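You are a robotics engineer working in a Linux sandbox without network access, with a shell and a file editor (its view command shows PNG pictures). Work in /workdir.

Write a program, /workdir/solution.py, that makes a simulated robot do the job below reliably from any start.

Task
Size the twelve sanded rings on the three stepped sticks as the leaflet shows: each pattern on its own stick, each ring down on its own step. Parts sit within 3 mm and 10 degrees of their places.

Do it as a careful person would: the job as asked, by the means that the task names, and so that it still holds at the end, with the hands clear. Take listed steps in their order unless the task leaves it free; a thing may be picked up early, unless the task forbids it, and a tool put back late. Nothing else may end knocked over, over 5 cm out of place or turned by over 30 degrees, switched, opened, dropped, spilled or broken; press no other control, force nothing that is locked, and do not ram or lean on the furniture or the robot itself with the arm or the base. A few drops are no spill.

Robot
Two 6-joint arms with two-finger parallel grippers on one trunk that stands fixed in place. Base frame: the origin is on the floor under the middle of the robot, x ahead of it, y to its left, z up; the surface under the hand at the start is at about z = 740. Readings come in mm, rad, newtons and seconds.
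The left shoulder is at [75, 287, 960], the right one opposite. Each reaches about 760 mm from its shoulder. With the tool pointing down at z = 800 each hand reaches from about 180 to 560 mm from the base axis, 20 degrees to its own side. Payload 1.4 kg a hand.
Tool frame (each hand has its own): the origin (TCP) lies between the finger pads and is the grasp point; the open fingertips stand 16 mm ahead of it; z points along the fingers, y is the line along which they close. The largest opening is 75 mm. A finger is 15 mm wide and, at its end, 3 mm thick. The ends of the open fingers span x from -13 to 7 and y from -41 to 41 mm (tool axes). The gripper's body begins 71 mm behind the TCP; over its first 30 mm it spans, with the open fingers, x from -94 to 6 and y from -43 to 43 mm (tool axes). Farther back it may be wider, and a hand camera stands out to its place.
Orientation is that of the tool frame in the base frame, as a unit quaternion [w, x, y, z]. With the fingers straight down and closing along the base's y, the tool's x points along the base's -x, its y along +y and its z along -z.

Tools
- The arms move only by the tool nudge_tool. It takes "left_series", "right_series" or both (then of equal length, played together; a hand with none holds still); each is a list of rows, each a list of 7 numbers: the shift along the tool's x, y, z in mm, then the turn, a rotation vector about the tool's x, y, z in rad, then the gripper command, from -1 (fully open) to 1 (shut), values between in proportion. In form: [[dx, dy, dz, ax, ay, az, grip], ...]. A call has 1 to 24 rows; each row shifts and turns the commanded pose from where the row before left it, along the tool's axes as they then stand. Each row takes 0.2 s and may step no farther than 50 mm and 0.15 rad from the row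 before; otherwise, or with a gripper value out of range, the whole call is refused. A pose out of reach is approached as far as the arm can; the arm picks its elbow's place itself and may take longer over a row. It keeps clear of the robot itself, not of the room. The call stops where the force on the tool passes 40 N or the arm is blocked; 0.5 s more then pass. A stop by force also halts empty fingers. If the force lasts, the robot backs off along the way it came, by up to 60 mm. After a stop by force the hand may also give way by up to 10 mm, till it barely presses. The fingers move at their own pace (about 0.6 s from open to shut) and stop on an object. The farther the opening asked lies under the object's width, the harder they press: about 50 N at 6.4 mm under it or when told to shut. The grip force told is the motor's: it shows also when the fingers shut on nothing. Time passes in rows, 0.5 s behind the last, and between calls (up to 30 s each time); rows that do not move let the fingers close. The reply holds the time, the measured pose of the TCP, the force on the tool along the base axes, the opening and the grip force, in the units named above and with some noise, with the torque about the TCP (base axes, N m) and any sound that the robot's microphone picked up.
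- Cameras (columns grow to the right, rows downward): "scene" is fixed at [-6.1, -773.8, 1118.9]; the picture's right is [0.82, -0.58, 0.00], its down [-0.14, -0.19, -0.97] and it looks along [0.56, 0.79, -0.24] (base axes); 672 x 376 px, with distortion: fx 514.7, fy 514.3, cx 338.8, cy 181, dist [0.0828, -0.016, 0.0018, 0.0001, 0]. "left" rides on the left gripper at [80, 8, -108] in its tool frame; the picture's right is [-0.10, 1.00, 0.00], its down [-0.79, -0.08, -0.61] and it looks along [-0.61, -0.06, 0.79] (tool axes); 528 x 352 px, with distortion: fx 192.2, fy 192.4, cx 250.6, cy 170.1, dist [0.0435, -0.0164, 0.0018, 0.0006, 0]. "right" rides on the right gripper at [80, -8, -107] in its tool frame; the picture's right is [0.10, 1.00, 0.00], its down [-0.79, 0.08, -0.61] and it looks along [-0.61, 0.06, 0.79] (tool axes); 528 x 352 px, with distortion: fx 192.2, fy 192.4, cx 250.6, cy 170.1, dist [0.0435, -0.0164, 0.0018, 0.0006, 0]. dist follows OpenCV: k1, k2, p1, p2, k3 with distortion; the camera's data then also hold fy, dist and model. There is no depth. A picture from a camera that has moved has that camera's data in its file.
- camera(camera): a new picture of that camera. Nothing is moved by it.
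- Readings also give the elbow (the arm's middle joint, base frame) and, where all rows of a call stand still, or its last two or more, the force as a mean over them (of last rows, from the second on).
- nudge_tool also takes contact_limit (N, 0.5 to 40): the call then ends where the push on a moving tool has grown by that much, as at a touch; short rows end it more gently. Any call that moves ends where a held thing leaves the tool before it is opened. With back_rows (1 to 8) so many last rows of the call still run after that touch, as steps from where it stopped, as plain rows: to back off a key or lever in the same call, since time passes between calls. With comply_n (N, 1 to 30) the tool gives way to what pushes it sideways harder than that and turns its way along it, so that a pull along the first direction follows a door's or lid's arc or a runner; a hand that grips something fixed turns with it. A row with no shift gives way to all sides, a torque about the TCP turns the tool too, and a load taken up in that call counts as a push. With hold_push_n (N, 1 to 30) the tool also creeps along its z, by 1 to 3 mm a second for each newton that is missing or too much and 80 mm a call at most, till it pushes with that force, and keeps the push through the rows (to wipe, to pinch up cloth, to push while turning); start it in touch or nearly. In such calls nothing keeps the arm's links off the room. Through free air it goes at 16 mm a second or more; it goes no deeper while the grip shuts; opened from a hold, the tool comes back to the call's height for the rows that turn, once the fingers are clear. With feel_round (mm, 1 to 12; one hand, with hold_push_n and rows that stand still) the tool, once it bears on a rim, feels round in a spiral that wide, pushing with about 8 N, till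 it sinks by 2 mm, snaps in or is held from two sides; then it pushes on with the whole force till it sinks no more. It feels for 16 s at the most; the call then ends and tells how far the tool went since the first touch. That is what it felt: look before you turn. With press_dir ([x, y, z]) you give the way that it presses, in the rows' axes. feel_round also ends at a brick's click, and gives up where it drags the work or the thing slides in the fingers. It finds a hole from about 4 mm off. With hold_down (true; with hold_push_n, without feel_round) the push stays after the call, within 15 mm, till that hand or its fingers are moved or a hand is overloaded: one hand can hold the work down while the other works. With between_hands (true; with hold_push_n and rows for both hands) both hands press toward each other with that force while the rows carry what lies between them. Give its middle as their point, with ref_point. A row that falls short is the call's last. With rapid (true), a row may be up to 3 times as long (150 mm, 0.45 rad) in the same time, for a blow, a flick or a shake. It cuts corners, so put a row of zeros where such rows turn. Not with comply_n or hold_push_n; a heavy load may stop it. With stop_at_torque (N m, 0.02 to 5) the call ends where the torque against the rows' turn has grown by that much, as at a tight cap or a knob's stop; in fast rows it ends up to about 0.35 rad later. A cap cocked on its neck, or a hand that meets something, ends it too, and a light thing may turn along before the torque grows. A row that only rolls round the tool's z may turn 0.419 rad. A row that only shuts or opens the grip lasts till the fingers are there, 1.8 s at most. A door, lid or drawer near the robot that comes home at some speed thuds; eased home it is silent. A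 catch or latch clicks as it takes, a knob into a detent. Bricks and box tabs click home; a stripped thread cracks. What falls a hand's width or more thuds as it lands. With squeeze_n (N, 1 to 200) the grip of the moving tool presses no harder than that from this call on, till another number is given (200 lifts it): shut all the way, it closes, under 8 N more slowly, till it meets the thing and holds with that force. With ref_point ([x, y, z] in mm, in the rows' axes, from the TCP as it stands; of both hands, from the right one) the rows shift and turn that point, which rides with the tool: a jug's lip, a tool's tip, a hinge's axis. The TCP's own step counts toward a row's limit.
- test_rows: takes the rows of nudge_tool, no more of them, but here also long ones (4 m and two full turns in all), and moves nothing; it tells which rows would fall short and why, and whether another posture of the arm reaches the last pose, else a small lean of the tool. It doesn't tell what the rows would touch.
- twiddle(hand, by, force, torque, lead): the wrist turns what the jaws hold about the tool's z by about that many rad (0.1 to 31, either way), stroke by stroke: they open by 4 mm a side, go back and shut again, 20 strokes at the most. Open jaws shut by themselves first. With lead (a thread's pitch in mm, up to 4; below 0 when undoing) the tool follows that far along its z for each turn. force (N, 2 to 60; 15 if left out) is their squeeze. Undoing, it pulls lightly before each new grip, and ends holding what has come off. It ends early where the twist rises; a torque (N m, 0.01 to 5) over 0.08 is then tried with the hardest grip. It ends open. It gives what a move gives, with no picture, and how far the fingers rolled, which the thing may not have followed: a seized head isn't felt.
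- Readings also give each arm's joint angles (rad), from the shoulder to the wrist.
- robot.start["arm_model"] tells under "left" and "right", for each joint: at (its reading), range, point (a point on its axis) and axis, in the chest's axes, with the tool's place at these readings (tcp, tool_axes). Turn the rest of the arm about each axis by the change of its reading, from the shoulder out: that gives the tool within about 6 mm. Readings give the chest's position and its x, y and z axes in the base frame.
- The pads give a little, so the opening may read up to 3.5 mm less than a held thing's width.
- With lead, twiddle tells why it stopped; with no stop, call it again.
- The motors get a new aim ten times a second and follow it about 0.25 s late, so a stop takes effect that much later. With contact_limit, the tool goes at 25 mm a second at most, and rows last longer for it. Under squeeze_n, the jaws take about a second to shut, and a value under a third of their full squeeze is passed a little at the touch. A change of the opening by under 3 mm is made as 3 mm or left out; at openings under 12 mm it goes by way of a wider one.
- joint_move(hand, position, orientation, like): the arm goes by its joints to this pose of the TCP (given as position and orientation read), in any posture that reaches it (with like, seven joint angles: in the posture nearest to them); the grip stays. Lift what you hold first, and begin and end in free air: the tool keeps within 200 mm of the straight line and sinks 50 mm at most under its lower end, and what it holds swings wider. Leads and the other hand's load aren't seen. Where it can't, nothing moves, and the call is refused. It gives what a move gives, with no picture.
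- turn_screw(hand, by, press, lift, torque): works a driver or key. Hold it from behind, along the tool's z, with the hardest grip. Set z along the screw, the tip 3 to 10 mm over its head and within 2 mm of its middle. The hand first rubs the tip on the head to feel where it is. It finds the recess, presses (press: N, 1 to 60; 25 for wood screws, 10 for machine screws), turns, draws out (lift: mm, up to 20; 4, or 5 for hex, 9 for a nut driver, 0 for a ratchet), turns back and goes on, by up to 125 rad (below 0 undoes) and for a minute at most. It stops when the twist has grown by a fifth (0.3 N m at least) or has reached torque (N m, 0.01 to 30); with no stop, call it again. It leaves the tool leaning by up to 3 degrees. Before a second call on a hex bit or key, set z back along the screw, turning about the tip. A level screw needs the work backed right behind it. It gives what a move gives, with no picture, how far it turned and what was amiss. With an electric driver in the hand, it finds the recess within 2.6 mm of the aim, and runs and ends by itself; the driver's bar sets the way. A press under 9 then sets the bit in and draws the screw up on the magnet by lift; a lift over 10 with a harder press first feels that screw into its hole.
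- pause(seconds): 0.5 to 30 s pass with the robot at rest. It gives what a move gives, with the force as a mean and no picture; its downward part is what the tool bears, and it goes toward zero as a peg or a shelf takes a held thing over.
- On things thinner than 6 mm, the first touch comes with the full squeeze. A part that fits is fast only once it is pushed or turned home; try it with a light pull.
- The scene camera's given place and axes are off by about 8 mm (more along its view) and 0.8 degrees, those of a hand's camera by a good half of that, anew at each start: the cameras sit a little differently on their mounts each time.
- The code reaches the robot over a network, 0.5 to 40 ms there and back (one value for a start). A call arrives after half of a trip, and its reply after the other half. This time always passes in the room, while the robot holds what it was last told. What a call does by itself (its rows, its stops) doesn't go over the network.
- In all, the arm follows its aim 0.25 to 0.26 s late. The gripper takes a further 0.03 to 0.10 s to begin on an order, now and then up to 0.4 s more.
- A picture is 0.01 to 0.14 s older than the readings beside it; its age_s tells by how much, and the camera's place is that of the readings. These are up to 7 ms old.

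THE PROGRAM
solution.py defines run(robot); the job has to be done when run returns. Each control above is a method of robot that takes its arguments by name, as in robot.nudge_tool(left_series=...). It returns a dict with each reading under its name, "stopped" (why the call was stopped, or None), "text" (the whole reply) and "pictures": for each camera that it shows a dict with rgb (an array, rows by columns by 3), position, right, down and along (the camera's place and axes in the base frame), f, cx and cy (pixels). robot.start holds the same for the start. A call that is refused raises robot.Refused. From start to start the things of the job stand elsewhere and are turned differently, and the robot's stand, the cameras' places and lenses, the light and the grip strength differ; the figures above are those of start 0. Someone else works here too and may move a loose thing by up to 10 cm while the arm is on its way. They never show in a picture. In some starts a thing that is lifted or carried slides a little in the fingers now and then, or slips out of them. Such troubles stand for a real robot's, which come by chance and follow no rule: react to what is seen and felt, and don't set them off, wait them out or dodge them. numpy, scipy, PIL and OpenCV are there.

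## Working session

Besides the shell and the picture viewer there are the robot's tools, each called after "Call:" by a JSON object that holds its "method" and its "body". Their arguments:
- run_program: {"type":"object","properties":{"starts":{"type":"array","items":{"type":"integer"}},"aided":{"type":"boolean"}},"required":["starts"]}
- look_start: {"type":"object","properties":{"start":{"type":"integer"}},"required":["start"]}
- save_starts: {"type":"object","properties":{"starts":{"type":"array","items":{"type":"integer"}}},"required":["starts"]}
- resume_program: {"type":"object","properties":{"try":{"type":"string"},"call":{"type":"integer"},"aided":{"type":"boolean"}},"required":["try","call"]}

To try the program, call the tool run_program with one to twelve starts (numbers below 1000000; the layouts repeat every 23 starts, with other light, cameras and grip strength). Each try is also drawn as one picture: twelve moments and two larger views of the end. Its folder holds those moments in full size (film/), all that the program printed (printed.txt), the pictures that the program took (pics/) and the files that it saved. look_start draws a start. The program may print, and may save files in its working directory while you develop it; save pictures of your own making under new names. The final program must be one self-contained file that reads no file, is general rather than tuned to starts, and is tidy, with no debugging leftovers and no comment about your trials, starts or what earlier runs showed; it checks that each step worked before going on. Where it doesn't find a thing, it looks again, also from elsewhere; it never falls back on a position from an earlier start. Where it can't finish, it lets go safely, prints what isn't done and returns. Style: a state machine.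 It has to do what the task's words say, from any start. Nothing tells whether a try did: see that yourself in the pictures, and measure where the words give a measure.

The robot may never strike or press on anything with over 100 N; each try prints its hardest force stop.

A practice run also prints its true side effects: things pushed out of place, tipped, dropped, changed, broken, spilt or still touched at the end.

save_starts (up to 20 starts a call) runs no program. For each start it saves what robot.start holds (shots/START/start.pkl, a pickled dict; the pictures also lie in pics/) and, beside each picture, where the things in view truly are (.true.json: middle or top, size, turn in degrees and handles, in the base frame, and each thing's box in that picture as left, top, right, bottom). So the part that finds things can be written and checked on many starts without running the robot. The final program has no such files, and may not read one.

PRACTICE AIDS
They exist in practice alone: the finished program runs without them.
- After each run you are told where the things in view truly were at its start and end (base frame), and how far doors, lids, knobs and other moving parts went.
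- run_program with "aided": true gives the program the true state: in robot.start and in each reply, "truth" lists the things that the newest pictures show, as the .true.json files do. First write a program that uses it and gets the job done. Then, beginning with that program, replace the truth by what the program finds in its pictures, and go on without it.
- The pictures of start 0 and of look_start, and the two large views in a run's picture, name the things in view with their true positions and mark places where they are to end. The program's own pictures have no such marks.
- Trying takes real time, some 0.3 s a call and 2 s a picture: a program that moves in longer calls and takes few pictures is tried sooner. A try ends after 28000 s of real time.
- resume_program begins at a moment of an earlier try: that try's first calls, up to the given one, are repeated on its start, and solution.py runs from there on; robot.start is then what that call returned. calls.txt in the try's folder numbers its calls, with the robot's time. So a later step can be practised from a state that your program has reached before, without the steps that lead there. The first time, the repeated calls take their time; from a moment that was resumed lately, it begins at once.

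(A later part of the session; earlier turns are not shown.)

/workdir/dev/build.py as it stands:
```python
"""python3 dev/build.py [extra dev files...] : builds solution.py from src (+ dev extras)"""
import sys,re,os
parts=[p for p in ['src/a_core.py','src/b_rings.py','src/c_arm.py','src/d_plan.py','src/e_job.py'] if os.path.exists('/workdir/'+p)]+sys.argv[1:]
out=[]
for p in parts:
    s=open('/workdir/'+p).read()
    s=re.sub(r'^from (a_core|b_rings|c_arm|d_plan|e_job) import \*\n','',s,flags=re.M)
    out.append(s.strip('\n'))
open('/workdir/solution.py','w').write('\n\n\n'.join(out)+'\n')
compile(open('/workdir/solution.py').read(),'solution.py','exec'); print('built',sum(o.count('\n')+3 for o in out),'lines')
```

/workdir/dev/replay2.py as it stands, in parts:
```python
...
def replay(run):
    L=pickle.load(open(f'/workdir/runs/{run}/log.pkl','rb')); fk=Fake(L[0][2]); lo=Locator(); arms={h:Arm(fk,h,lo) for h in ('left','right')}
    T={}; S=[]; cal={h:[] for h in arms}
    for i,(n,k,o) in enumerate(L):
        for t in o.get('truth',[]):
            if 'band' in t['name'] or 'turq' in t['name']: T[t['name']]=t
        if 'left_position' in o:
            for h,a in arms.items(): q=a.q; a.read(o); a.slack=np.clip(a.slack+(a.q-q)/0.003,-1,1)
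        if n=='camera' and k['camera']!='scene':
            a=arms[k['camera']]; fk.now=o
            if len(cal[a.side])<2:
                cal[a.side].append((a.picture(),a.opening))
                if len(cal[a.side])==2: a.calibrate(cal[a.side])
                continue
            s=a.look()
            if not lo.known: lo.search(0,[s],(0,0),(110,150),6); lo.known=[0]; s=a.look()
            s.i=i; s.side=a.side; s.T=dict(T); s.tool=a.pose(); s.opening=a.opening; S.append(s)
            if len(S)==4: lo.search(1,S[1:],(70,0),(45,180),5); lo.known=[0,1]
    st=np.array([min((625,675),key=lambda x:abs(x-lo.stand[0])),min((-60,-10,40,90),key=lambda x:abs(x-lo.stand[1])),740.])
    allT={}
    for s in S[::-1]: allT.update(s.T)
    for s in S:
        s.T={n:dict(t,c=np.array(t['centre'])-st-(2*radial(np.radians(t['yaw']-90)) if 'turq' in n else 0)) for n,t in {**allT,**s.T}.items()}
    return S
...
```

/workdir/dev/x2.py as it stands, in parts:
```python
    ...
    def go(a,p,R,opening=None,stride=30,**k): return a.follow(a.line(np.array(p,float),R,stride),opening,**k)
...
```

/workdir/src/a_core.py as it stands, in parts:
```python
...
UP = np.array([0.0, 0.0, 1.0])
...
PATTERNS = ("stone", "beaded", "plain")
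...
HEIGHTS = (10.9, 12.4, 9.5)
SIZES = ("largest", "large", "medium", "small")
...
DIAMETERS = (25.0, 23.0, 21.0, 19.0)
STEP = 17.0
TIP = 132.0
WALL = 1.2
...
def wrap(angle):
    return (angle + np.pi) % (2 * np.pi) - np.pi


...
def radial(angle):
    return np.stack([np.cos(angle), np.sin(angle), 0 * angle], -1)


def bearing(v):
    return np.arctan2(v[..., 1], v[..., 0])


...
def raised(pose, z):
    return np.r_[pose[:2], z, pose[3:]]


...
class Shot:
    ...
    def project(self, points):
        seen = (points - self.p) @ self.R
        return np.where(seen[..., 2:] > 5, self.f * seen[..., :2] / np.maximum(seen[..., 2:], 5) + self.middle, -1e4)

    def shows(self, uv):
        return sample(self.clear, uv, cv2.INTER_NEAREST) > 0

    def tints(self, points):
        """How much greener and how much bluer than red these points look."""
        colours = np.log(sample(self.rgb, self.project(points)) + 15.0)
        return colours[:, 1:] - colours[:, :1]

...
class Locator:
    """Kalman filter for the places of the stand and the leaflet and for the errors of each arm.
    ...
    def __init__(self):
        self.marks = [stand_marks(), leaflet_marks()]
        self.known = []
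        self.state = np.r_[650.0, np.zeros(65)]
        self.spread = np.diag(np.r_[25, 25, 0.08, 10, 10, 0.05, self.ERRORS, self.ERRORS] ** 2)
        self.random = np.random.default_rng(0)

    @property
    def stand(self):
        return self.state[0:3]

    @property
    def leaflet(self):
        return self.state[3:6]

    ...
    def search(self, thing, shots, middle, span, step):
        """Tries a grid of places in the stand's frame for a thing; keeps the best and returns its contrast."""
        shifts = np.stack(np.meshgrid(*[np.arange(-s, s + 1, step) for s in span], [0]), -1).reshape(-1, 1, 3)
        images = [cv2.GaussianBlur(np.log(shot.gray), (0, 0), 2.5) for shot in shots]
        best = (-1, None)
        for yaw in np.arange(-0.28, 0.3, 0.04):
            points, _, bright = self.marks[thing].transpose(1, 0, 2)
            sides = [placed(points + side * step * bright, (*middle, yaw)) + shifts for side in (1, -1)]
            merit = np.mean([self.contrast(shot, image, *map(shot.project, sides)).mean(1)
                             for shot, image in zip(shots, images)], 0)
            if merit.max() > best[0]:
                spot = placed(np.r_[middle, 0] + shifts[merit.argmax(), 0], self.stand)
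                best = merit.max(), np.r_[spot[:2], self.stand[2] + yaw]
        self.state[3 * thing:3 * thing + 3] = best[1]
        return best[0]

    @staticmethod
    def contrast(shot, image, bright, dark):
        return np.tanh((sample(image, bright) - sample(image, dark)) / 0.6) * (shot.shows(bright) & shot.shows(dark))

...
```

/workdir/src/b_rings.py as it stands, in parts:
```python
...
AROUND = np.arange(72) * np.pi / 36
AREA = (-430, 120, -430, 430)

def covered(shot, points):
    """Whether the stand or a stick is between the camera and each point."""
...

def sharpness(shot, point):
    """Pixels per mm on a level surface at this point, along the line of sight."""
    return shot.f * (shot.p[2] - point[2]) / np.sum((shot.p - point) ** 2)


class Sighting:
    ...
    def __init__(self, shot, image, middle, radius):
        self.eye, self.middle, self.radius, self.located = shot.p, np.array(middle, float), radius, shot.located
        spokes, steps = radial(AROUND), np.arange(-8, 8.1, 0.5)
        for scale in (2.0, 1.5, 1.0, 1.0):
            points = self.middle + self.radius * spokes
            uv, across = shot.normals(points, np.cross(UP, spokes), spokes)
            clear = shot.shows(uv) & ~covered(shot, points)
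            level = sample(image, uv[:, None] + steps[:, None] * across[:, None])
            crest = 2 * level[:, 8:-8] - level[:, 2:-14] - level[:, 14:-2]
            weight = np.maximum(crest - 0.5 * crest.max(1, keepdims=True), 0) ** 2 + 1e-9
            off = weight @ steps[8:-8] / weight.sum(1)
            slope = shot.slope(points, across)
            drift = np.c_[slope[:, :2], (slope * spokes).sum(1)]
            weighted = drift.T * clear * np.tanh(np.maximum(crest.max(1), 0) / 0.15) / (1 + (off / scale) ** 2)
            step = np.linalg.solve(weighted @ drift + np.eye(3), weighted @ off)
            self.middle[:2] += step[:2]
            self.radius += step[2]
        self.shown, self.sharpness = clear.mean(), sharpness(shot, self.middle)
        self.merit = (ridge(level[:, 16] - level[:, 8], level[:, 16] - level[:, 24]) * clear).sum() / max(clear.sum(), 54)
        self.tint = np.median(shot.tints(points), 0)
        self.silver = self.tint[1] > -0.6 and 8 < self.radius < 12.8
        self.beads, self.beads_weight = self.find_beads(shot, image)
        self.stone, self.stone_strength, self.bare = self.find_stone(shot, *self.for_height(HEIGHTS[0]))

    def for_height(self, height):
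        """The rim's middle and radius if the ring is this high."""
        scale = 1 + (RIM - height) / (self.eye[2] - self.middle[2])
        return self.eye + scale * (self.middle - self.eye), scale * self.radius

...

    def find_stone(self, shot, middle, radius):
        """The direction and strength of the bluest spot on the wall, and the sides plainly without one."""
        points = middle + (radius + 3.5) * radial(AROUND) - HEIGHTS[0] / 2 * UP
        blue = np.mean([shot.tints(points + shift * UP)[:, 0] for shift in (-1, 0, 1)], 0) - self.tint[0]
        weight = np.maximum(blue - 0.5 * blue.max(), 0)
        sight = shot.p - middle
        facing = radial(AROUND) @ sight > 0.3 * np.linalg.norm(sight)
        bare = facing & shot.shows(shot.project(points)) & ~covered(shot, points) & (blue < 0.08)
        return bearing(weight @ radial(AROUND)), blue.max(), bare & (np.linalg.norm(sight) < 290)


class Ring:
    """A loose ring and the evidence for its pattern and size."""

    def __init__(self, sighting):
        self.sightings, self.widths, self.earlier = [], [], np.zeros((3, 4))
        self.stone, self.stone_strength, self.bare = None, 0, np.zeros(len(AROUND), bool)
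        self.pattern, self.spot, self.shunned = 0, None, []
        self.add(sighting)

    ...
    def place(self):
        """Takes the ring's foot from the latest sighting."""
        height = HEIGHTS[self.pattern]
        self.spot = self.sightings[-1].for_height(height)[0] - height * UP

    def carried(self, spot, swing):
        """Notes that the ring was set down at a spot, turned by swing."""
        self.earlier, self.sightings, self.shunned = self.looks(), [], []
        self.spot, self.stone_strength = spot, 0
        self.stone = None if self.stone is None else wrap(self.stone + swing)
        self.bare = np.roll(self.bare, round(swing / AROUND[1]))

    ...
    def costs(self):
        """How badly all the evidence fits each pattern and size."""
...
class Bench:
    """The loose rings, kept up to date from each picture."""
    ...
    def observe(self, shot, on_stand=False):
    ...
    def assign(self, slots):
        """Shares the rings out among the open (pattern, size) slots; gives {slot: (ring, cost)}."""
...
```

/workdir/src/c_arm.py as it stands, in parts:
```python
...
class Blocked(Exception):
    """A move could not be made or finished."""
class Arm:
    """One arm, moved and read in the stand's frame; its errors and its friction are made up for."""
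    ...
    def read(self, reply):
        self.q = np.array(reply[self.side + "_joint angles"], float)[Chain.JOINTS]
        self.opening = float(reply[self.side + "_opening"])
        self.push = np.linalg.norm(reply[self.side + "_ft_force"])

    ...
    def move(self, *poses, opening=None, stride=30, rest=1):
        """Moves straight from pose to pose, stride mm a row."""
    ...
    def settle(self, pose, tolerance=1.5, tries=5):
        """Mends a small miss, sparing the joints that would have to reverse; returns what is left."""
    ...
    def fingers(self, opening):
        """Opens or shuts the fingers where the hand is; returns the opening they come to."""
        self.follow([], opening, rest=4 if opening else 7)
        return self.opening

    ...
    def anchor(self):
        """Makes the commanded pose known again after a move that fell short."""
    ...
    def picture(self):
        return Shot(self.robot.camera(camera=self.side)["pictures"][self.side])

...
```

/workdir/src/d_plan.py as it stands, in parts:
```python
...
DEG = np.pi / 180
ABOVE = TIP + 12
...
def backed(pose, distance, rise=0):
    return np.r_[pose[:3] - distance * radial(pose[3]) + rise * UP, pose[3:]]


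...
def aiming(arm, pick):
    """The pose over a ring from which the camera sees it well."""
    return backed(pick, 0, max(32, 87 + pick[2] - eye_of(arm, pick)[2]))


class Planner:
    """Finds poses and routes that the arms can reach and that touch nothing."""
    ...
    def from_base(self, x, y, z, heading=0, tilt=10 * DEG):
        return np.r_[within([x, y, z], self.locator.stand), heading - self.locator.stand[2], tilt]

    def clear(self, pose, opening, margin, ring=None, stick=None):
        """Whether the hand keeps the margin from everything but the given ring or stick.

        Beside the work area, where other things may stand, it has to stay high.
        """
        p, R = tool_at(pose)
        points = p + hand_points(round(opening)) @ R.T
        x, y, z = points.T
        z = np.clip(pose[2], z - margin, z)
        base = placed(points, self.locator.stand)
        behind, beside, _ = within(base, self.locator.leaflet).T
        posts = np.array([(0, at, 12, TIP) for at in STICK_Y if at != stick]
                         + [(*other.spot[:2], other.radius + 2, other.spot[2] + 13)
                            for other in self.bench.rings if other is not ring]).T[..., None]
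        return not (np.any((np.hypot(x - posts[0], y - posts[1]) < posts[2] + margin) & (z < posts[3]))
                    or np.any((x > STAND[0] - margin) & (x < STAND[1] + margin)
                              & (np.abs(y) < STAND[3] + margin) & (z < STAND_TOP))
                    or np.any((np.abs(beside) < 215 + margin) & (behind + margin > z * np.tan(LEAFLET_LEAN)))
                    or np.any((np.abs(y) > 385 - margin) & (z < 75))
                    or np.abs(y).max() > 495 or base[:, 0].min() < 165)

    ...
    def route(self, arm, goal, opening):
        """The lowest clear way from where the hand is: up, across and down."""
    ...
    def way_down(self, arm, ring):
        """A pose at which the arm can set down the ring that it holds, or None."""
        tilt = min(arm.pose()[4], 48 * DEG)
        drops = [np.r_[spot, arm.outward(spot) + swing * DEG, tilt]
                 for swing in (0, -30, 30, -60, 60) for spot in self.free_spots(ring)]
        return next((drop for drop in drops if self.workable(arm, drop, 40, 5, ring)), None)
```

View /workdir/shots/4/pics/000_scene.png

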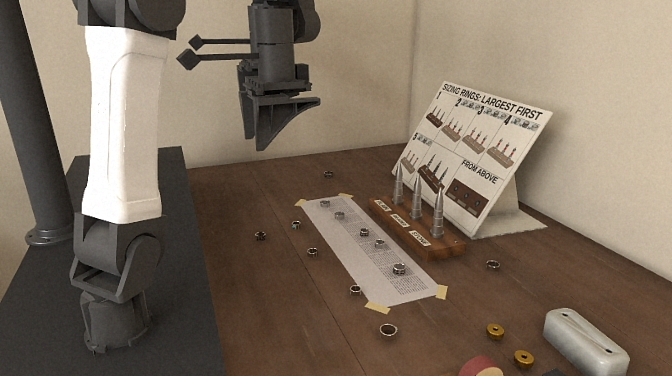

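```bash
cd /workdir; python3 - <<'E'
s=open('src/d_plan.py').read()
s=s.replace("np.any((np.abs(y) > 385 - margin) & (z < 75))","np.any((np.abs(y) > max(380, abs(pose[1]) + 40)) & (z < 75))")
open('src/d_plan.py','w').write(s)
s=open('src/b_rings.py').read()
s=s.replace("AREA = (-430, 120, -430, 430)","AREA = (-430, 160, -460, 460)")
s=s.replace('''def sharpness(shot, point):''','''def find_stone(shot, foot, radius, angles):
    """The direction of the stone on a ring's wall, and how much bluer than the rest each side is."""
    points = foot + (radius + 3) * radial(angles) + HEIGHTS[0] / 2 * UP
    blue = np.mean([shot.tints(points + shift * UP)[:, 0] for shift in (-1, 0, 1)], 0)
    blue -= np.median(shot.tints(foot + (radius - WALL / 2) * radial(angles) + HEIGHTS[0] * UP)[:, 0])
    return bearing(np.maximum(blue - 0.5 * blue.max(), 0) @ radial(angles)), blue


def sharpness(shot, point):''')
a=s.index("    def find_stone(self, shot, middle, radius):"); b=s.index("class Ring:")
s=s[:a]+'''    def look_round(self, shot):
        """The direction and strength of the bluest spot on the wall, and the sides plainly without one."""
        middle, radius = self.for_height(HEIGHTS[0])
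        stone, blue = find_stone(shot, middle - HEIGHTS[0] * UP, radius + WALL / 2, AROUND)
        points, sight = middle + (radius + 3.5) * radial(AROUND) - HEIGHTS[0] / 2 * UP, shot.p - middle
        facing = radial(AROUND) @ sight > 0.1 * np.linalg.norm(sight)
        bare = facing & shot.shows(shot.project(points)) & ~covered(shot, points) & (blue < 0.08)
        return stone, blue.max(), bare & (np.linalg.norm(sight) < 290)


'''+s[b:]
s=s.replace("self.find_stone(shot, *self.for_height(HEIGHTS[0]))","self.look_round(shot)")
s=s.replace('''        self.tint = np.median(shot.tints(points), 0)
        self.silver = self.tint[1] > -0.6 and 8 < self.radius < 12.8''','''        self.silver = np.median(shot.tints(points)[:, 1]) > -0.6 and 8 < self.radius < 12.8''')
open('src/b_rings.py','w').write(s)
E
cat > src/e_job.py <<'E'
from d_plan import *


# --------------------------------------------------------------------------------------- the job

VIEWS = [(-290, -260), (-180, -260), (-70, -260), (30, -250), (-70, -80), (-180, -80), (-290, -80),
         (-290, 80), (-180, 80), (-70, 80), (30, 250), (-70, 260), (-180, 260), (-290, 260)]
SURVEYS = [((0, 0), 0), ((50, 0), 35 * DEG), ((-40, 0), -35 * DEG), ((25, 70), 0), ((25, -70), 0)]
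TRIES = 25


class Job:
    """The state machine. Each state is a method that returns the next one, or None at the end."""

    def __init__(self, robot):
        self.refused, self.locator, self.bench = robot.Refused, Locator(), Bench()
        self.arms = [Arm(robot, side, self.locator) for side in ("right", "left")]
        self.planner = Planner(self.locator, self.bench, self.arms)
        self.slots = [(pattern, size) for size in range(4) for pattern in range(3)]
        self.undone = list(self.slots)
        self.arm, self.plan, self.width = self.arms[0], None, None
        self.after_stop, self.tries, self.surveys, self.surveyed = self.calibrate, 0, 0, False

    def run(self):
        state = self.calibrate
        while state is not None:
            try:
                state = state()
            except (Blocked, self.refused):
                self.tries += 1
                state = self.recover if self.tries < TRIES + 10 else None
        for pattern, size in self.undone:
            print(f"Not done: the {SIZES[size]} {PATTERNS[pattern]} ring is not in its place.")

    # Helpers

    def parking(self, arm):
        return self.planner.from_base(310, 360 * arm.sign, 260)

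    def travel(self, arm, goal, opening=None):
        """Takes an arm to a pose, after parking the other one."""
        if arm is not self.arm:
            self.travel(self.arm, self.parking(self.arm))
            self.arm = arm
        arm.move(*self.planner.route(arm, goal, opening or arm.opening), opening=opening, rest=2)

    def look(self):
        shot = self.arm.look()
        self.bench.observe(shot, on_stand=self.surveys > 0 and self.surveyed)
        return shot

    def shares(self):
        """The ring for each open slot, where one fits well enough."""
        return {slot: ring for slot, (ring, cost) in self.bench.assign(self.slots).items() if cost < 15}

    def at_hand(self, arm, pick):
        """Whether the hand hovers where it can go straight down to this pick."""
        off = self.arm.pose() - aiming(arm, pick)
        return arm is self.arm and np.linalg.norm(off[:2]) < 12 and abs(off[2]) < 30 and np.abs(off[3:]).max() < 8 * DEG

    def check_hold(self):
        if abs(self.arm.opening - self.width) > 5:
            raise Blocked("the ring has left the fingers")

    def lower(self, pose):
        """Eases the hand down to a pose; False if something holds it up."""
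        self.arm.move(backed(pose, 0, 9), stride=10)
        self.arm.settle(backed(pose, 0, 9), tolerance=2.5, tries=3)
        self.arm.move(pose, stride=6, rest=2)
        return self.arm.settle(pose)[2] < 3.5

    def gauge(self, pose):
        """The width of the stick, or of what is on it, from this pose upward."""
        self.arm.move(pose, stride=8, rest=2)
        self.arm.settle(pose, tolerance=2, tries=3)
        return self.arm.fingers(0)

    # States

    def calibrate(self):
        """Finds how each camera sits on its hand, with the fingers seen against the wall."""
        for arm in self.arms:
            self.arm = arm
            arm.move(self.parking(arm))
            for heading, tilt in ((0, 65), (-25, 60), (15, 50)):
                arm.move(self.planner.from_base(400, 360 * arm.sign, 310, heading * DEG * arm.sign, tilt * DEG),
                         opening=75, rest=3)
                views = [(arm.picture(), arm.opening)]
                arm.fingers(25)
                if arm.calibrate(views + [(arm.picture(), arm.opening)]):
                    break
            arm.move(self.parking(arm), opening=75)
        self.after_stop = self.find_stand
        return self.find_stand

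    def find_stand(self):
        """Finds the stand by its labels and the paper strip, and then the leaflet behind it."""
        locator, views = self.locator, [(400, 220, 190, -10, 10), (400, 0, 170, -15, 10), (490, 100, 170, -15, 30)]
        for first in range(6):
            locator.forget()
            shots = []
            for arm in self.arms[::-1] if first % 2 else self.arms:
                self.arm = arm
                for x, y, z, heading, tilt in np.roll(views, -(first // 2), 0):
                    arm.move(self.planner.from_base(x, y * arm.sign, z, heading * DEG * arm.sign, tilt * DEG), rest=2)
                    if not locator.known:
                        locator.search(0, [arm.look()], (0, 0), (110, 150), 6)
                    shots.append(arm.look())
                if len(locator.known) == 1:
                    locator.search(1, shots, (70, 0), (45, 180), 5)
                arm.move(self.parking(arm))
            if sum(shot.located for shot in shots) >= 5:
                self.after_stop = self.choose
                return self.survey
        return None

    def survey(self):
        """Looks over the bench; later surveys start near the hand and end when every ring is found."""
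        shift, swing = SURVEYS[self.surveys % len(SURVEYS)]
        spots = np.array([(x + shift[0], y + shift[1], 0.0) for x, y in VIEWS])
        self.surveys += 1
        if self.surveyed:
            here = self.arm.pose()[:3] * [1, 1, 0]
            spots = [here] + sorted(spots, key=lambda spot: np.linalg.norm(spot - here))
        for spot in spots:
            view = self.planner.view(spot, swing) or self.planner.view(spot, 0)
            if view:
                self.travel(*view, opening=75)
                self.look()
                if self.surveyed and len(self.shares()) == len(self.slots):
                    break
        if not self.surveyed:
            self.surveys, self.surveyed = 0, True
        return self.choose

    def choose(self):
        """Decides which ring is next and how to take it."""
        self.after_stop = self.choose
        if not self.slots:
            return self.finish
        self.tries += 1
        slot, shares = self.slots[0], self.shares()
        if self.tries > TRIES:
            return self.give_up
        if len(shares) < len(self.slots) and self.surveys < (2 if slot in shares else len(SURVEYS)):
            return self.survey
        if slot not in shares:
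            return self.give_up
        ring = shares[slot]
        self.plan = self.planner.plan(ring, slot, self.at_hand)
        if self.plan is None:
            retry, ring.shunned = ring.shunned or self.surveys < 2, []
            return self.survey if retry else self.give_up
        return self.grasp if self.aimed is ring and self.at_hand(self.plan.arm, self.plan.pick) else self.aim

    aimed = None

    def aim(self):
        """Takes a close look from just over the ring."""
        arm, ring, pick, _, opening = self.plan
        self.travel(arm, aiming(arm, pick), opening)
        shot = self.look()
        self.aimed = ring if ring.sightings and ring.sightings[-1].eye is shot.p else None
        if self.aimed is None and ring in self.bench.rings:
            self.bench.rings.remove(ring)
        return self.choose

    def grasp(self):
        """Goes down round the ring, shuts the fingers and checks the ring's size between them."""
        arm, ring, pick, drop, opening = self.plan
        self.aimed = None
        arm.move(aiming(arm, pick), opening=opening, stride=10, rest=0)
        if not self.lower(pick):
            raise Blocked("the fingers stand on something")
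        self.width = arm.fingers(0)
        if not DIAMETERS[-1] - 1.5 < self.width < DIAMETERS[0] + 5:
            raise Blocked("no ring is between the fingers")
        ring.widths.append(self.width)
        if drop[2] > 0 and self.shares().get(self.slots[0]) is not ring:
            return self.let_go
        arm.move(backed(pick, 0, 28), stride=12)
        self.check_hold()
        return self.thread if drop[2] > 0 else self.set_down

    def let_go(self):
        self.arm.fingers(self.plan.opening)
        self.width = None
        self.arm.move(aiming(self.arm, self.arm.pose()), stride=15, rest=2)
        self.look()
        return self.choose

    def set_down(self):
        """Puts the ring down where it is easier to take."""
        arm, ring, pick, drop, _ = self.plan
        self.travel(arm, backed(drop, 0, 28))
        self.check_hold()
        self.lower(drop)
        self.check_hold()
        pose = arm.pose()
        ring.carried(np.r_[pose[:2], 0], pose[3] - pick[3])
        return self.let_go

    def thread(self):
        """Carries the ring over the stick's tip and takes it down to its step."""
        arm, drop = self.arm, self.plan.drop
        above = raised(drop, ABOVE)
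        self.travel(arm, raised(backed(drop, 85), 50))
        self.check_hold()
        arm.move(backed(above, 45, 6), above, stride=25, rest=2)
        self.after_stop = self.check
        arm.look()
        self.check_hold()
        arm.settle(above, tolerance=2)
        for z, tolerance in ((TIP - 18, 2), (drop[2] + STEP + 4, 1.2)):
            arm.move(raised(drop, z), stride=8, rest=2)
            if arm.settle(raised(drop, z), tolerance, tries=3)[2] > 6:
                raise Blocked("the ring does not go down the stick")
            self.check_hold()
        return self.seat

    def seat(self):
        """Lowers the ring the last step, circling if it catches on the shoulder, and lets go."""
        arm, drop = self.arm, self.plan.drop
        arm.move(backed(drop, 0, 2), stride=5, rest=2)
        if arm.pose()[2] > drop[2] + 6:
            arm.move(*(backed(drop, 0, 6) + np.r_[2.5 * radial(angle), 0, 0] for angle in AROUND[::9]),
                     backed(drop, 0, 2), rest=2)
        arm.fingers(self.plan.opening)
        self.width = None
        return self.check

    def check(self):
        """Feels that the ring is on its own step and does not hang on the shoulder over it."""
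        arm, drop, opening = self.arm, self.plan.drop, self.plan.opening
        least = DIAMETERS[self.slots[0][1]] - 1.5
        self.tries += 1
        if self.tries > TRIES:
            return self.give_up
        if np.linalg.norm((arm.pose() - drop)[:2]) > 8:
            self.travel(arm, backed(drop, 50, STEP), opening)
        width = self.gauge(backed(drop, 0, STEP - 1))
        if width > least:
            self.width = width
            arm.move(backed(drop, 0, STEP + 6), stride=5, rest=2)
            return self.seat
        arm.fingers(opening)
        width = self.gauge(backed(drop, 0, 2))
        arm.fingers(opening)
        arm.move(backed(drop, 35, 22), stride=12, rest=2)
        if width < least:
            self.bench.rings = [ring for ring in self.bench.rings if ring is not self.plan.ring]
            return self.choose
        return self.face_stone if self.slots[0][0] == 0 else self.tick_off

    def face_stone(self):
        """Turns a stone ring on its stick until the stone faces the label."""
        arm, drop = self.arm, self.plan.drop
        stone, blue = find_stone(arm.look(), drop[:3], DIAMETERS[self.slots[0][1]] / 2,
                                 np.pi + drop[3] + np.linspace(-1.5, 1.5, 87))
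        swing = wrap(np.pi - stone) if blue.max() > 0.1 else np.pi
        if abs(swing) < 5 * DEG:
            return self.tick_off
        half = np.r_[0, 0, 0, np.clip(swing / 2, -20 * DEG, 20 * DEG), 0]
        arm.move(backed(drop - half, 0, 6), stride=12)
        self.gauge(backed(drop - half, 0, 2))
        arm.move(backed(drop + half, 0, 3), stride=12, rest=2)
        arm.fingers(self.plan.opening)
        return self.check

    def tick_off(self):
        self.undone.remove(self.slots.pop(0))
        self.bench.rings = [ring for ring in self.bench.rings if ring is not self.plan.ring]
        self.tries = self.surveys = 0
        return self.choose

    def give_up(self):
        """Leaves a stick whose next ring cannot be placed, as the smaller ones would block it."""
        self.slots = [slot for slot in self.slots if slot[0] != self.slots[0][0]]
        self.tries = self.surveys = 0
        return self.choose

    def recover(self):
        """After a stop: gets the hand free, and sets down a ring that it still holds."""
        arm, plan = self.arm, self.plan
        arm.anchor()
        pose = arm.pose()
        holding = self.width is not None and DIAMETERS[-1] - 1.5 < arm.opening < DIAMETERS[0] + 5
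        if plan is not None and self.after_stop == self.choose:
            plan.ring.shunned.append(plan.pick[3])
        if holding and pose[2] > 8:
            arm.move(raised(pose, ABOVE if self.after_stop == self.check else pose[2] + 20), stride=10)
            self.after_stop = self.choose
            drop = self.planner.way_down(arm, plan.ring)
            if drop is not None:
                self.plan = plan._replace(drop=drop)
                return self.set_down
        self.width = None
        arm.fingers(max(arm.opening, 40))
        if pose[2] < ABOVE:
            arm.move(backed(pose, 10, 30), stride=10, rest=2)
        return self.after_stop

    def finish(self):
        self.travel(self.arm, self.parking(self.arm), 75)
        return None


def run(robot):
    Job(robot).run()
E
python3 - <<'E'
s=open('/workdir/src/a_core.py').read()
s=s.replace('''        self.known = []
        self.state = np.r_[650.0, np.zeros(65)]
        self.spread = np.diag(np.r_[25, 25, 0.08, 10, 10, 0.05, self.ERRORS, self.ERRORS] ** 2)
        self.random = np.random.default_rng(0)
''','''        self.random = np.random.default_rng(0)
        self.forget()

    def forget(self):
        """Starts afresh, with the stand's frame in the middle of the area to be searched."""
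        self.known = []
        self.state = np.r_[650.0, np.zeros(65)]
        self.spread = np.diag(np.r_[25, 25, 0.08, 10, 10, 0.05, self.ERRORS, self.ERRORS] ** 2)
''')
s=s.replace('''"""Tries a grid of places in the stand's frame for a thing; keeps the best and returns its contrast."""''','''"""Tries a grid of places in the stand's frame for a thing and keeps the best."""''')
s=s.replace('''        self.state[3 * thing:3 * thing + 3] = best[1]
        return best[0]
''','''        self.state[3 * thing:3 * thing + 3] = best[1]
        self.known.append(thing)
''')
open('/workdir/src/a_core.py','w').write(s)
s=open('/workdir/dev/replay2.py').read()
s=s.replace("if len(S)==4: lo.search(1,S[1:],(70,0),(45,180),5); lo.known=[0,1]","if len(S)==3: lo.search(1,S,(70,0),(45,180),5)").replace("lo.search(0,[s],(0,0),(110,150),6); lo.known=[0]; s=a.look()","lo.search(0,[s],(0,0),(110,150),6); continue")
open('/workdir/dev/replay2.py','w').write(s)
E
cat > dev/trace.py <<'E'
import pickle,time,traceback
np.set_printoptions(precision=1,suppress=True,linewidth=200)
PN=('turquoise ring','beaded band','plain band')
class Spy:
    def __init__(s,r): s.r=r; s.start=r.start; s.Refused=r.Refused; s.log=[('start',{},r.start)]; s.T={}; s.note(r.start)
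    def note(s,o):
        for t in o.get('truth',[]): s.T[t['name']]=t
        if 'left_position' in o: s.last=o
    def __getattr__(s,n):
        def f(**k):
            o=getattr(s.r,n)(**k); s.log.append((n,k,o)); s.note(o)
            if o.get('stopped') or 'out of reach' in o['text']: s.say('   !!',o.get('stopped'),o['text'][:150].replace('\n',' '))
            if 'sound' in o['text'] or 'heard' in o['text']: s.say('   snd',[l for l in o['text'].split('\n') if 'sound' in l or 'heard' in l])
            return o
        return f
def run(robot):
    r=Spy(robot); f=open('log.txt','w'); counts={}; t0=time.process_time()
    def say(*a): print(len(r.log)-1,'%.0fs'%r.last['clock'],*a,file=f,flush=True)
    r.say=say; job=Job(r); events=[]
    def stand():
        lo=job.locator; return np.array([min((625,675),key=lambda x:abs(x-lo.stand[0])),min((-60,-10,40,90),key=lambda x:abs(x-lo.stand[1])),740.])
    def true(slot):
        t=r.T.get(SIZES[slot[1]]+' '+PN[slot[0]])
        if t is None: return ''
        c=np.array(t['centre'])-stand()-(2*radial(np.radians(t['yaw']-90)) if slot[0]==0 else 0)-HEIGHTS[slot[0]]/2*UP
        return 'T %s tilt %d'%(c,t['tilt'])+(' stone %.0f'%np.degrees(wrap(np.radians(t['yaw']-90))) if slot[0]==0 else '')
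    def wrapped(name):
        fn=getattr(job,name)
        def g():
            counts[name]=counts.get(name,0)+1; slot=job.slots[0] if job.slots else None; i0=len(r.log)
            try: nxt=fn()
            except Exception as e:
                say(name,'RAISED',repr(e),job.arm.pose()[:3]); counts['X '+str(e)[:25]]=counts.get('X '+str(e)[:25],0)+1
                if not isinstance(e,(Blocked,r.Refused)): say(traceback.format_exc())
                raise
            a=job.arm; p=a.pose(); x=''
            if name=='choose' and job.plan and nxt in (job.aim,job.grasp):
                pl=job.plan; C=pl.ring.costs(); own=C[slot]; C[slot]=99
                x='%s %s pick %s %s drop %s %s op %d st %s margin %.1f'%(slot,pl.arm.side,pl.pick[:3],pl.pick[3:]/DEG,pl.drop[:3],pl.drop[3:]/DEG,pl.opening,None if pl.ring.stone is None else round(pl.ring.stone/DEG),C.min()-own)
            elif name=='survey': x='%d rings'%len(job.bench.rings)
            elif name=='find_stand': x='%s %s'%(job.locator.stand*[1,1,1/DEG],job.locator.leaflet*[1,1,1/DEG])
            else: x='at %s %s op %.1f F %.0f'%(p[:3],p[3:]/DEG,a.opening,a.push)
            events.append((name,i0,len(r.log),slot,job.plan and (job.plan.pick,job.plan.drop)))
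            say(name,'->',nxt and nxt.__name__,x,true(slot) if slot and name in ('aim','thread','face_stone','let_go','tick_off') else '')
            return nxt
        g.__name__=name; setattr(job,name,g)
    for n in 'calibrate find_stand survey choose aim grasp let_go set_down thread seat check face_stone tick_off give_up recover finish'.split():
        if hasattr(job,n): wrapped(n)
    job.after_stop=job.calibrate
    g0=job.gauge
    def gauge(p): w=g0(p); say('   gauge z',round(p[2]),'w',w,'off',(job.arm.pose()-p)[:3]); return w
    job.gauge=gauge
    global find_stone
    fs=find_stone
    def find_stone(shot,foot,radius,angles):
        o=fs(shot,foot,radius,angles)
        if len(angles)!=72: say('   stone seen %.1f str %.2f'%(wrap(o[0]-np.pi)/DEG,o[1].max()),shot.located)
        return o
    try: job.run()
    finally:
        pickle.dump(r.log,open('log.pkl','wb')); pickle.dump(events,open('events.pkl','wb'))
        print('t %.0f calls %d cpu %.0f'%(r.last['clock'],len(r.log),time.process_time()-t0),{k:v for k,v in counts.items() if k[0]=='X' or k in ('survey','aim','set_down','seat','face_stone','give_up')})
E
python3 dev/build.py dev/trace.py
```

```text
built 1330 lines
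```

Call:
{"method": "run_program", "body": {"starts": [0,4], "aided": true}}

```text
start 0: the program ran to its end; ended at 798 s after 470 calls; force stops 0; side effects: none; picture: runs/012_start0/film.png
truly, at the start (base frame, mm): largest plain band middle [517.0, 121.0, 745.0], turned 99.0 degrees; large plain band middle [479.0, -122.0, 745.0], turned 105.0 degrees; medium plain band middle [482.0, 33.0, 745.0], turned -5.0 degrees; small plain band middle [521.0, 199.0, 745.0], turned -5.0 degrees; largest beaded band middle [365.0, -143.0, 746.0], turned 76.0 degrees; large beaded band middle [511.0, -321.0, 746.0], turned -103.0 degrees; medium beaded band middle [343.0, -96.0, 746.0], turned 87.0 degrees; small beaded band middle [496.0, -259.0, 746.0], turned 173.0 degrees; largest turquoise ring middle [623.0, -203.0, 745.0], turned 110.0 degrees; large turquoise ring middle [553.0, -63.0, 746.0], turned -72.0 degrees; medium turquoise ring middle [352.0, 63.0, 745.0], turned -132.0 degrees; small turquoise ring middle [322.0, -52.0, 745.0], turned 62.0 degrees
truly, at the end (base frame, mm): largest plain band middle [625.0, 75.0, 779.0], turned 97.0 degrees; large plain band middle [625.0, 75.0, 795.0], turned 130.0 degrees; medium plain band middle [625.0, 75.0, 812.0], turned 3.0 degrees; small plain band middle [625.0, 75.0, 829.0], turned -16.0 degrees; largest beaded band middle [625.0, -10.0, 780.0], turned 73.0 degrees; large beaded band middle [625.0, -10.0, 797.0], turned -65.0 degrees; medium beaded band middle [625.0, -10.0, 814.0], turned 73.0 degrees; small beaded band middle [625.0, -10.0, 831.0], turned -167.0 degrees; largest turquoise ring middle [623.0, -95.0, 779.0], turned -87.0 degrees; large turquoise ring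 middle [623.0, -95.0, 796.0], turned -88.0 degrees; medium turquoise ring middle [623.0, -95.0, 813.0], turned -93.0 degrees; small turquoise ring middle [623.0, -95.0, 830.0], turned -86.0 degrees; emery drum middle [462.0, -445.0, 774.0], turned -90.0 degrees; steel flange middle [462.0, -505.0, 765.0], turned -90.0 degrees; hard felt wheel middle [462.0, -570.0, 772.0], turned -90.0 degrees; brass thumb nut middle [557.0, -360.0, 748.0], turned 90.0 degrees
t 798 calls 471 cpu 25 {'survey': 1, 'aim': 13, 'set_down': 1, 'seat': 12, 'face_stone': 4}

start 4: the program ran to its end; ended at 922 s after 555 calls; force stops 0; side effects: none; picture: runs/012_start4/film.png
truly, at the start (base frame, mm): largest plain band middle [475.0, 176.0, 745.0], turned 146.0 degrees; large plain band middle [680.0, -205.0, 745.0], turned -25.0 degrees; medium plain band middle [374.0, -37.0, 745.0], turned 119.0 degrees; small plain band middle [405.0, -186.0, 745.0], turned 32.0 degrees; largest beaded band middle [551.0, 363.0, 746.0], turned 27.0 degrees; large beaded band middle [507.0, -155.0, 747.0], turned 170.0 degrees; medium beaded band middle [290.0, 66.0, 746.0], turned -54.0 degrees; small beaded band middle [504.0, -1.0, 747.0], turned 93.0 degrees; largest turquoise ring middle [412.0, -300.0, 745.0], turned 94.0 degrees; large turquoise ring middle [485.0, 99.0, 746.0], turned 147.0 degrees; medium turquoise ring middle [516.0, -56.0, 746.0], turned 116.0 degrees; small turquoise ring middle [374.0, 88.0, 745.0], turned -47.0 degrees
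truly, at the end (base frame, mm): largest plain band middle [625.0, 75.0, 779.0], turned 135.0 degrees; large plain band middle [625.0, 75.0, 795.0], turned 2.0 degrees; medium plain band middle [625.0, 75.0, 812.0], turned 145.0 degrees; small plain band middle [625.0, 75.0, 829.0], turned 65.0 degrees; largest beaded band middle [625.0, -10.0, 780.0], turned -9.0 degrees; large beaded band middle [625.0, -10.0, 797.0], turned -178.0 degrees; medium beaded band middle [625.0, -10.0, 814.0], turned -84.0 degrees; small beaded band middle [625.0, -10.0, 831.0], turned 85.0 degrees; largest turquoise ring middle [623.0, -95.0, 779.0], turned -88.0 degrees; large turquoise ring middle [623.0, -94.0, 796.0], turned -93.0 degrees; medium turquoise ring middle [623.0, -95.0, 813.0], turned -90.0 degrees; small turquoise ring middle [623.0, -95.0, 830.0], turned -92.0 degrees; emery drum middle [462.0, -445.0, 774.0], turned -90.0 degrees; steel flange middle [462.0, -505.0, 765.0], turned -90.0 degrees; hard felt wheel middle [462.0, -570.0, 772.0], turned -90.0 degrees; brass thumb nut middle [557.0, -360.0, 748.0], turned 90.0 degrees
t 922 calls 556 cpu 38 {'survey': 5, 'aim': 18, 'set_down': 3, 'seat': 12, 'face_stone': 5}
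```

```bash
cd /workdir; sed -n 1,45p runs/012_start4/log.txt | cut -c1-190; grep -h -E "stone seen|face_stone|snd|!!" runs/012_*/log.txt | cut -c1-150
```

```text
12 26s calibrate -> find_stand at [-341.   359.9  257.9] [0.2 9.6] op 74.9 F 2 
27 48s find_stand -> survey [624.2  -7.3   0.2] [717.4 112.3  -3.4] 
57 90s survey -> choose 12 rings 
57 90s choose -> aim (0, 0) right pick [-215.7 -289.8    0. ] [-44.7  30. ] drop [-203.6   27.5    0. ] [146.5  30. ] op 40 st None margin -0.5 
60 100s aim -> choose at [-217.1 -291.1   30.2] [-44.8  29.5] op 38.9 F 1 T [-215.  -290.1   -0.5] tilt 0 stone 4
60 100s choose -> grasp (0, 0) right pick [-215.7 -288.5   -0. ] [-44.5  30. ] drop [-203.6   27.5    0. ] [146.5  30. ] op 40 st None margin -1.0 
65 109s grasp -> set_down at [-216.6 -288.5   26.9] [-44.2  30. ] op 25.0 F 1 
74 126s set_down -> let_go at [-204.3   27.     0.8] [146.5  30.1] op 25.0 F 4 
77 129s let_go -> choose at [-201.    28.2   25.3] [146.6  29.9] op 39.8 F 1 T [-207.    28.3    0.5] tilt 2 stone -171
77 129s choose -> aim (0, 0) right pick [-207.7   28.7    0. ] [12. 30.] drop [-203.2   27.7    0. ] [41.5 30. ] op 40 st None margin -0.8 
80 138s aim -> choose at [-207.6   27.2   33.3] [12.1 29.8] op 39.8 F 3 T [-207.    28.3    0.5] tilt 2 stone -171
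80 138s choose -> grasp (0, 0) right pick [-206.5   29.2    0. ] [19.7 35. ] drop [  0. -85.  34.] [10.1 40. ] op 40 st -170 margin 23.0 
85 146s grasp -> thread at [-207.7   28.2   24.4] [19.8 34.4] op 25.2 F 2 
97 164s thread -> seat at [  0.5 -84.6  54.1] [10.  40.1] op 25.2 F 1 T [  1.  -85.   54.5] tilt 7 stone -180
100 170s seat -> check at [  0.2 -85.1  36. ] [10.1 40.5] op 39.8 F 2 
105 177s    gauge z 50 w 20.4 off [-3.  -1.6 -1.3]
109 184s    gauge z 36 w 25.0 off [3.7 1.1 0.6]
111 187s check -> face_stone at [-34.  -91.   55.1] [10.5 40. ] op 39.8 F 3 
112 187s    stone seen 6.8 str 0.60 True
118 196s    gauge z 36 w 25.2 off [-2.3 -1.1 -2.4]
120 200s face_stone -> check at [ -2.1 -85.   34.7] [ 7.3 39.5] op 40.3 F 2 T [ -0.  -84.9  33.5] tilt 0 stone -178
125 208s    gauge z 50 w 21.6 off [-2.6 -0.7 -3.2]
130 216s    gauge z 36 w 25.0 off [ 1.3  0.2 -1. ]
132 219s check -> face_stone at [-33.6 -92.   54.7] [10.3 40. ] op 40.1 F 3 
133 219s    stone seen 2.8 str 0.60 True
133 219s face_stone -> tick_off at [-33.7 -92.1  54.5] [10.3 40. ] op 40.1 F 3 T [ -0.  -84.9  33.5] tilt 0 stone -178
133 219s tick_off -> choose at [-33.7 -92.1  54.5] [10.3 40. ] op 40.1 F 3 T [ -0.  -84.9  33.5] tilt 0 stone -178
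133 219s choose -> aim (1, 0) left pick [-73.5 373.3   0. ] [ 7.5 45. ] drop [ 0.  0. 34.] [-28.7  45. ] op 40 st None margin 1.2 
136 228s aim -> choose at [-77.9 375.2  45.2] [ 7.7 44.5] op 38.9 F 3 T [-74.  373.   -0.2] tilt 0
136 228s choose -> grasp (1, 0) left pick [-73.9 373.3   0. ] [ 7.5 45. ] drop [ 0.  0. 34.] [-28.7  45. ] op 40 st None margin 15.3 
147 243s grasp -> thread at [-76.2 372.7  22.9] [ 7.5 44.6] op 25.0 F 2 
159 261s thread -> seat at [ 0.5  0.9 48.5] [-28.8  44.9] op 25.0 F 6 T [ 0.   0.  50.8] tilt 5
162 267s seat -> check at [ 0.5 -2.1 40.2] [-28.9  45.2] op 40.1 F 3 
167 275s    gauge z 50 w 19.7 off [-3.4  2.2 -0.7]
173 284s    gauge z 36 w 25.0 off [-0.8  1.  -1.9]
175 287s check -> tick_off at [-32.4  17.5  49.4] [-28.9  44.4] op 39.8 F 3 
175 287s tick_off -> choose at [-32.4  17.5  49.4] [-28.9  44.4] op 39.8 F 3 T [ 0.   0.  33.8] tilt 0
175 287s choose -> aim (2, 0) left pick [-149.6  186.3    0. ] [-16.5  40. ] drop [ 0. 85. 34.] [-21.7  40. ] op 40 st None margin 8.1 
177 291s aim -> choose at [-147.8  182.8   38.4] [-16.4  40.3] op 39.8 F 3 T [-150.   186.     0.2] tilt 0
177 291s choose -> grasp (2, 0) left pick [-149.7  186.3    0. ] [-16.5  40. ] drop [ 0. 85. 34.] [-21.7  40. ] op 40 st None margin 11.7 
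187 305s grasp -> thread at [-151.5  186.4   24.6] [-16.5  39.8] op 25.0 F 3 
197 319s thread -> seat at [-0.1 84.9 53. ] [-21.7  39.8] op 25.0 F 3 T [-1.  85.  52.2] tilt 1
200 325s seat -> check at [ 3.4 83.9 45.5] [-21.6  40.8] op 39.8 F 2 
204 335s    gauge z 50 w 21.4 off [0.7 0.8 2.1]
207 341s    gauge z 36 w 25.0 off [-0.5  0.2 -1.6]
104 181s check -> face_stone at [ -30.3 -100.9   54.7] [30.3 39.9] op 40.1 F 4 
105 181s    stone seen 4.5 str 0.63 True
105 181s face_stone -> tick_off at [ -30.2 -100.9   54.7] [30.3 39.9] op 40.1 F 4 T [ -0.  -84.9  33.5] tilt 0 stone -177
203 347s check -> face_stone at [-35.  -76.5  69.8] [-14.4  44.8] op 38.0 F 2 
204 347s    stone seen 0.6 str 0.59 True
204 347s face_stone -> tick_off at [-34.8 -76.8  69.9] [-14.4  44.9] op 38.0 F 2 T [ -0.  -84.9  50.5] tilt 1 stone -178
305 520s check -> face_stone at [-35.4 -98.4  85.5] [20.5 39.4] op 35.9 F 3 
306 520s    stone seen -2.4 str 0.67 True
306 520s face_stone -> tick_off at [-35.4 -98.4  85.5] [20.5 39.4] op 35.9 F 3 T [ -0.  -85.1  67.5] tilt 1 stone 177
410 698s check -> face_stone at [-34.4 -77.3 105.7] [-14.5  44.8] op 34.0 F 3 
411 698s    stone seen 3.7 str 0.64 True
411 698s face_stone -> tick_off at [-34.4 -77.2 105.7] [-14.5  44.8] op 34.0 F 3 T [ -0.  -84.9  84.5] tilt 1 stone -176
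111 187s check -> face_stone at [-34.  -91.   55.1] [10.5 40. ] op 39.8 F 3 
112 187s    stone seen 6.8 str 0.60 True
120 200s face_stone -> check at [ -2.1 -85.   34.7] [ 7.3 39.5] op 40.3 F 2 T [ -0.  -84.9  33.5] tilt 0 stone -178
132 219s check -> face_stone at [-33.6 -92.   54.7] [10.3 40. ] op 40.1 F 3 
133 219s    stone seen 2.8 str 0.60 True
133 219s face_stone -> tick_off at [-33.7 -92.1  54.5] [10.3 40. ] op 40.1 F 3 T [ -0.  -84.9  33.5] tilt 0 stone -178
266 446s check -> face_stone at [-33.6 -97.4  71.2] [20.2 39.6] op 37.9 F 3 
267 446s    stone seen -3.2 str 0.60 True
267 446s face_stone -> tick_off at [-33.5 -97.4  71.1] [20.2 39.6] op 37.9 F 3 T [ -0.  -84.1  50.5] tilt 1 stone 177
386 645s check -> face_stone at [-33.3 -96.9  88.9] [20.4 39.7] op 36.0 F 3 
387 645s    stone seen 1.0 str 0.64 True
387 645s face_stone -> tick_off at [-33.3 -96.9  88.9] [20.4 39.7] op 36.0 F 3 T [  0.  -85.   67.5] tilt 0 stone -180
491 816s check -> face_stone at [-32.3 -96.2 106.6] [20.3 40.1] op 33.8 F 4 
492 816s    stone seen -1.5 str 0.65 True
492 816s face_stone -> tick_off at [-32.4 -96.2 106.5] [20.3 40.1] op 33.8 F 4 T [ -0.  -85.1  84.5] tilt 1 stone 178
```

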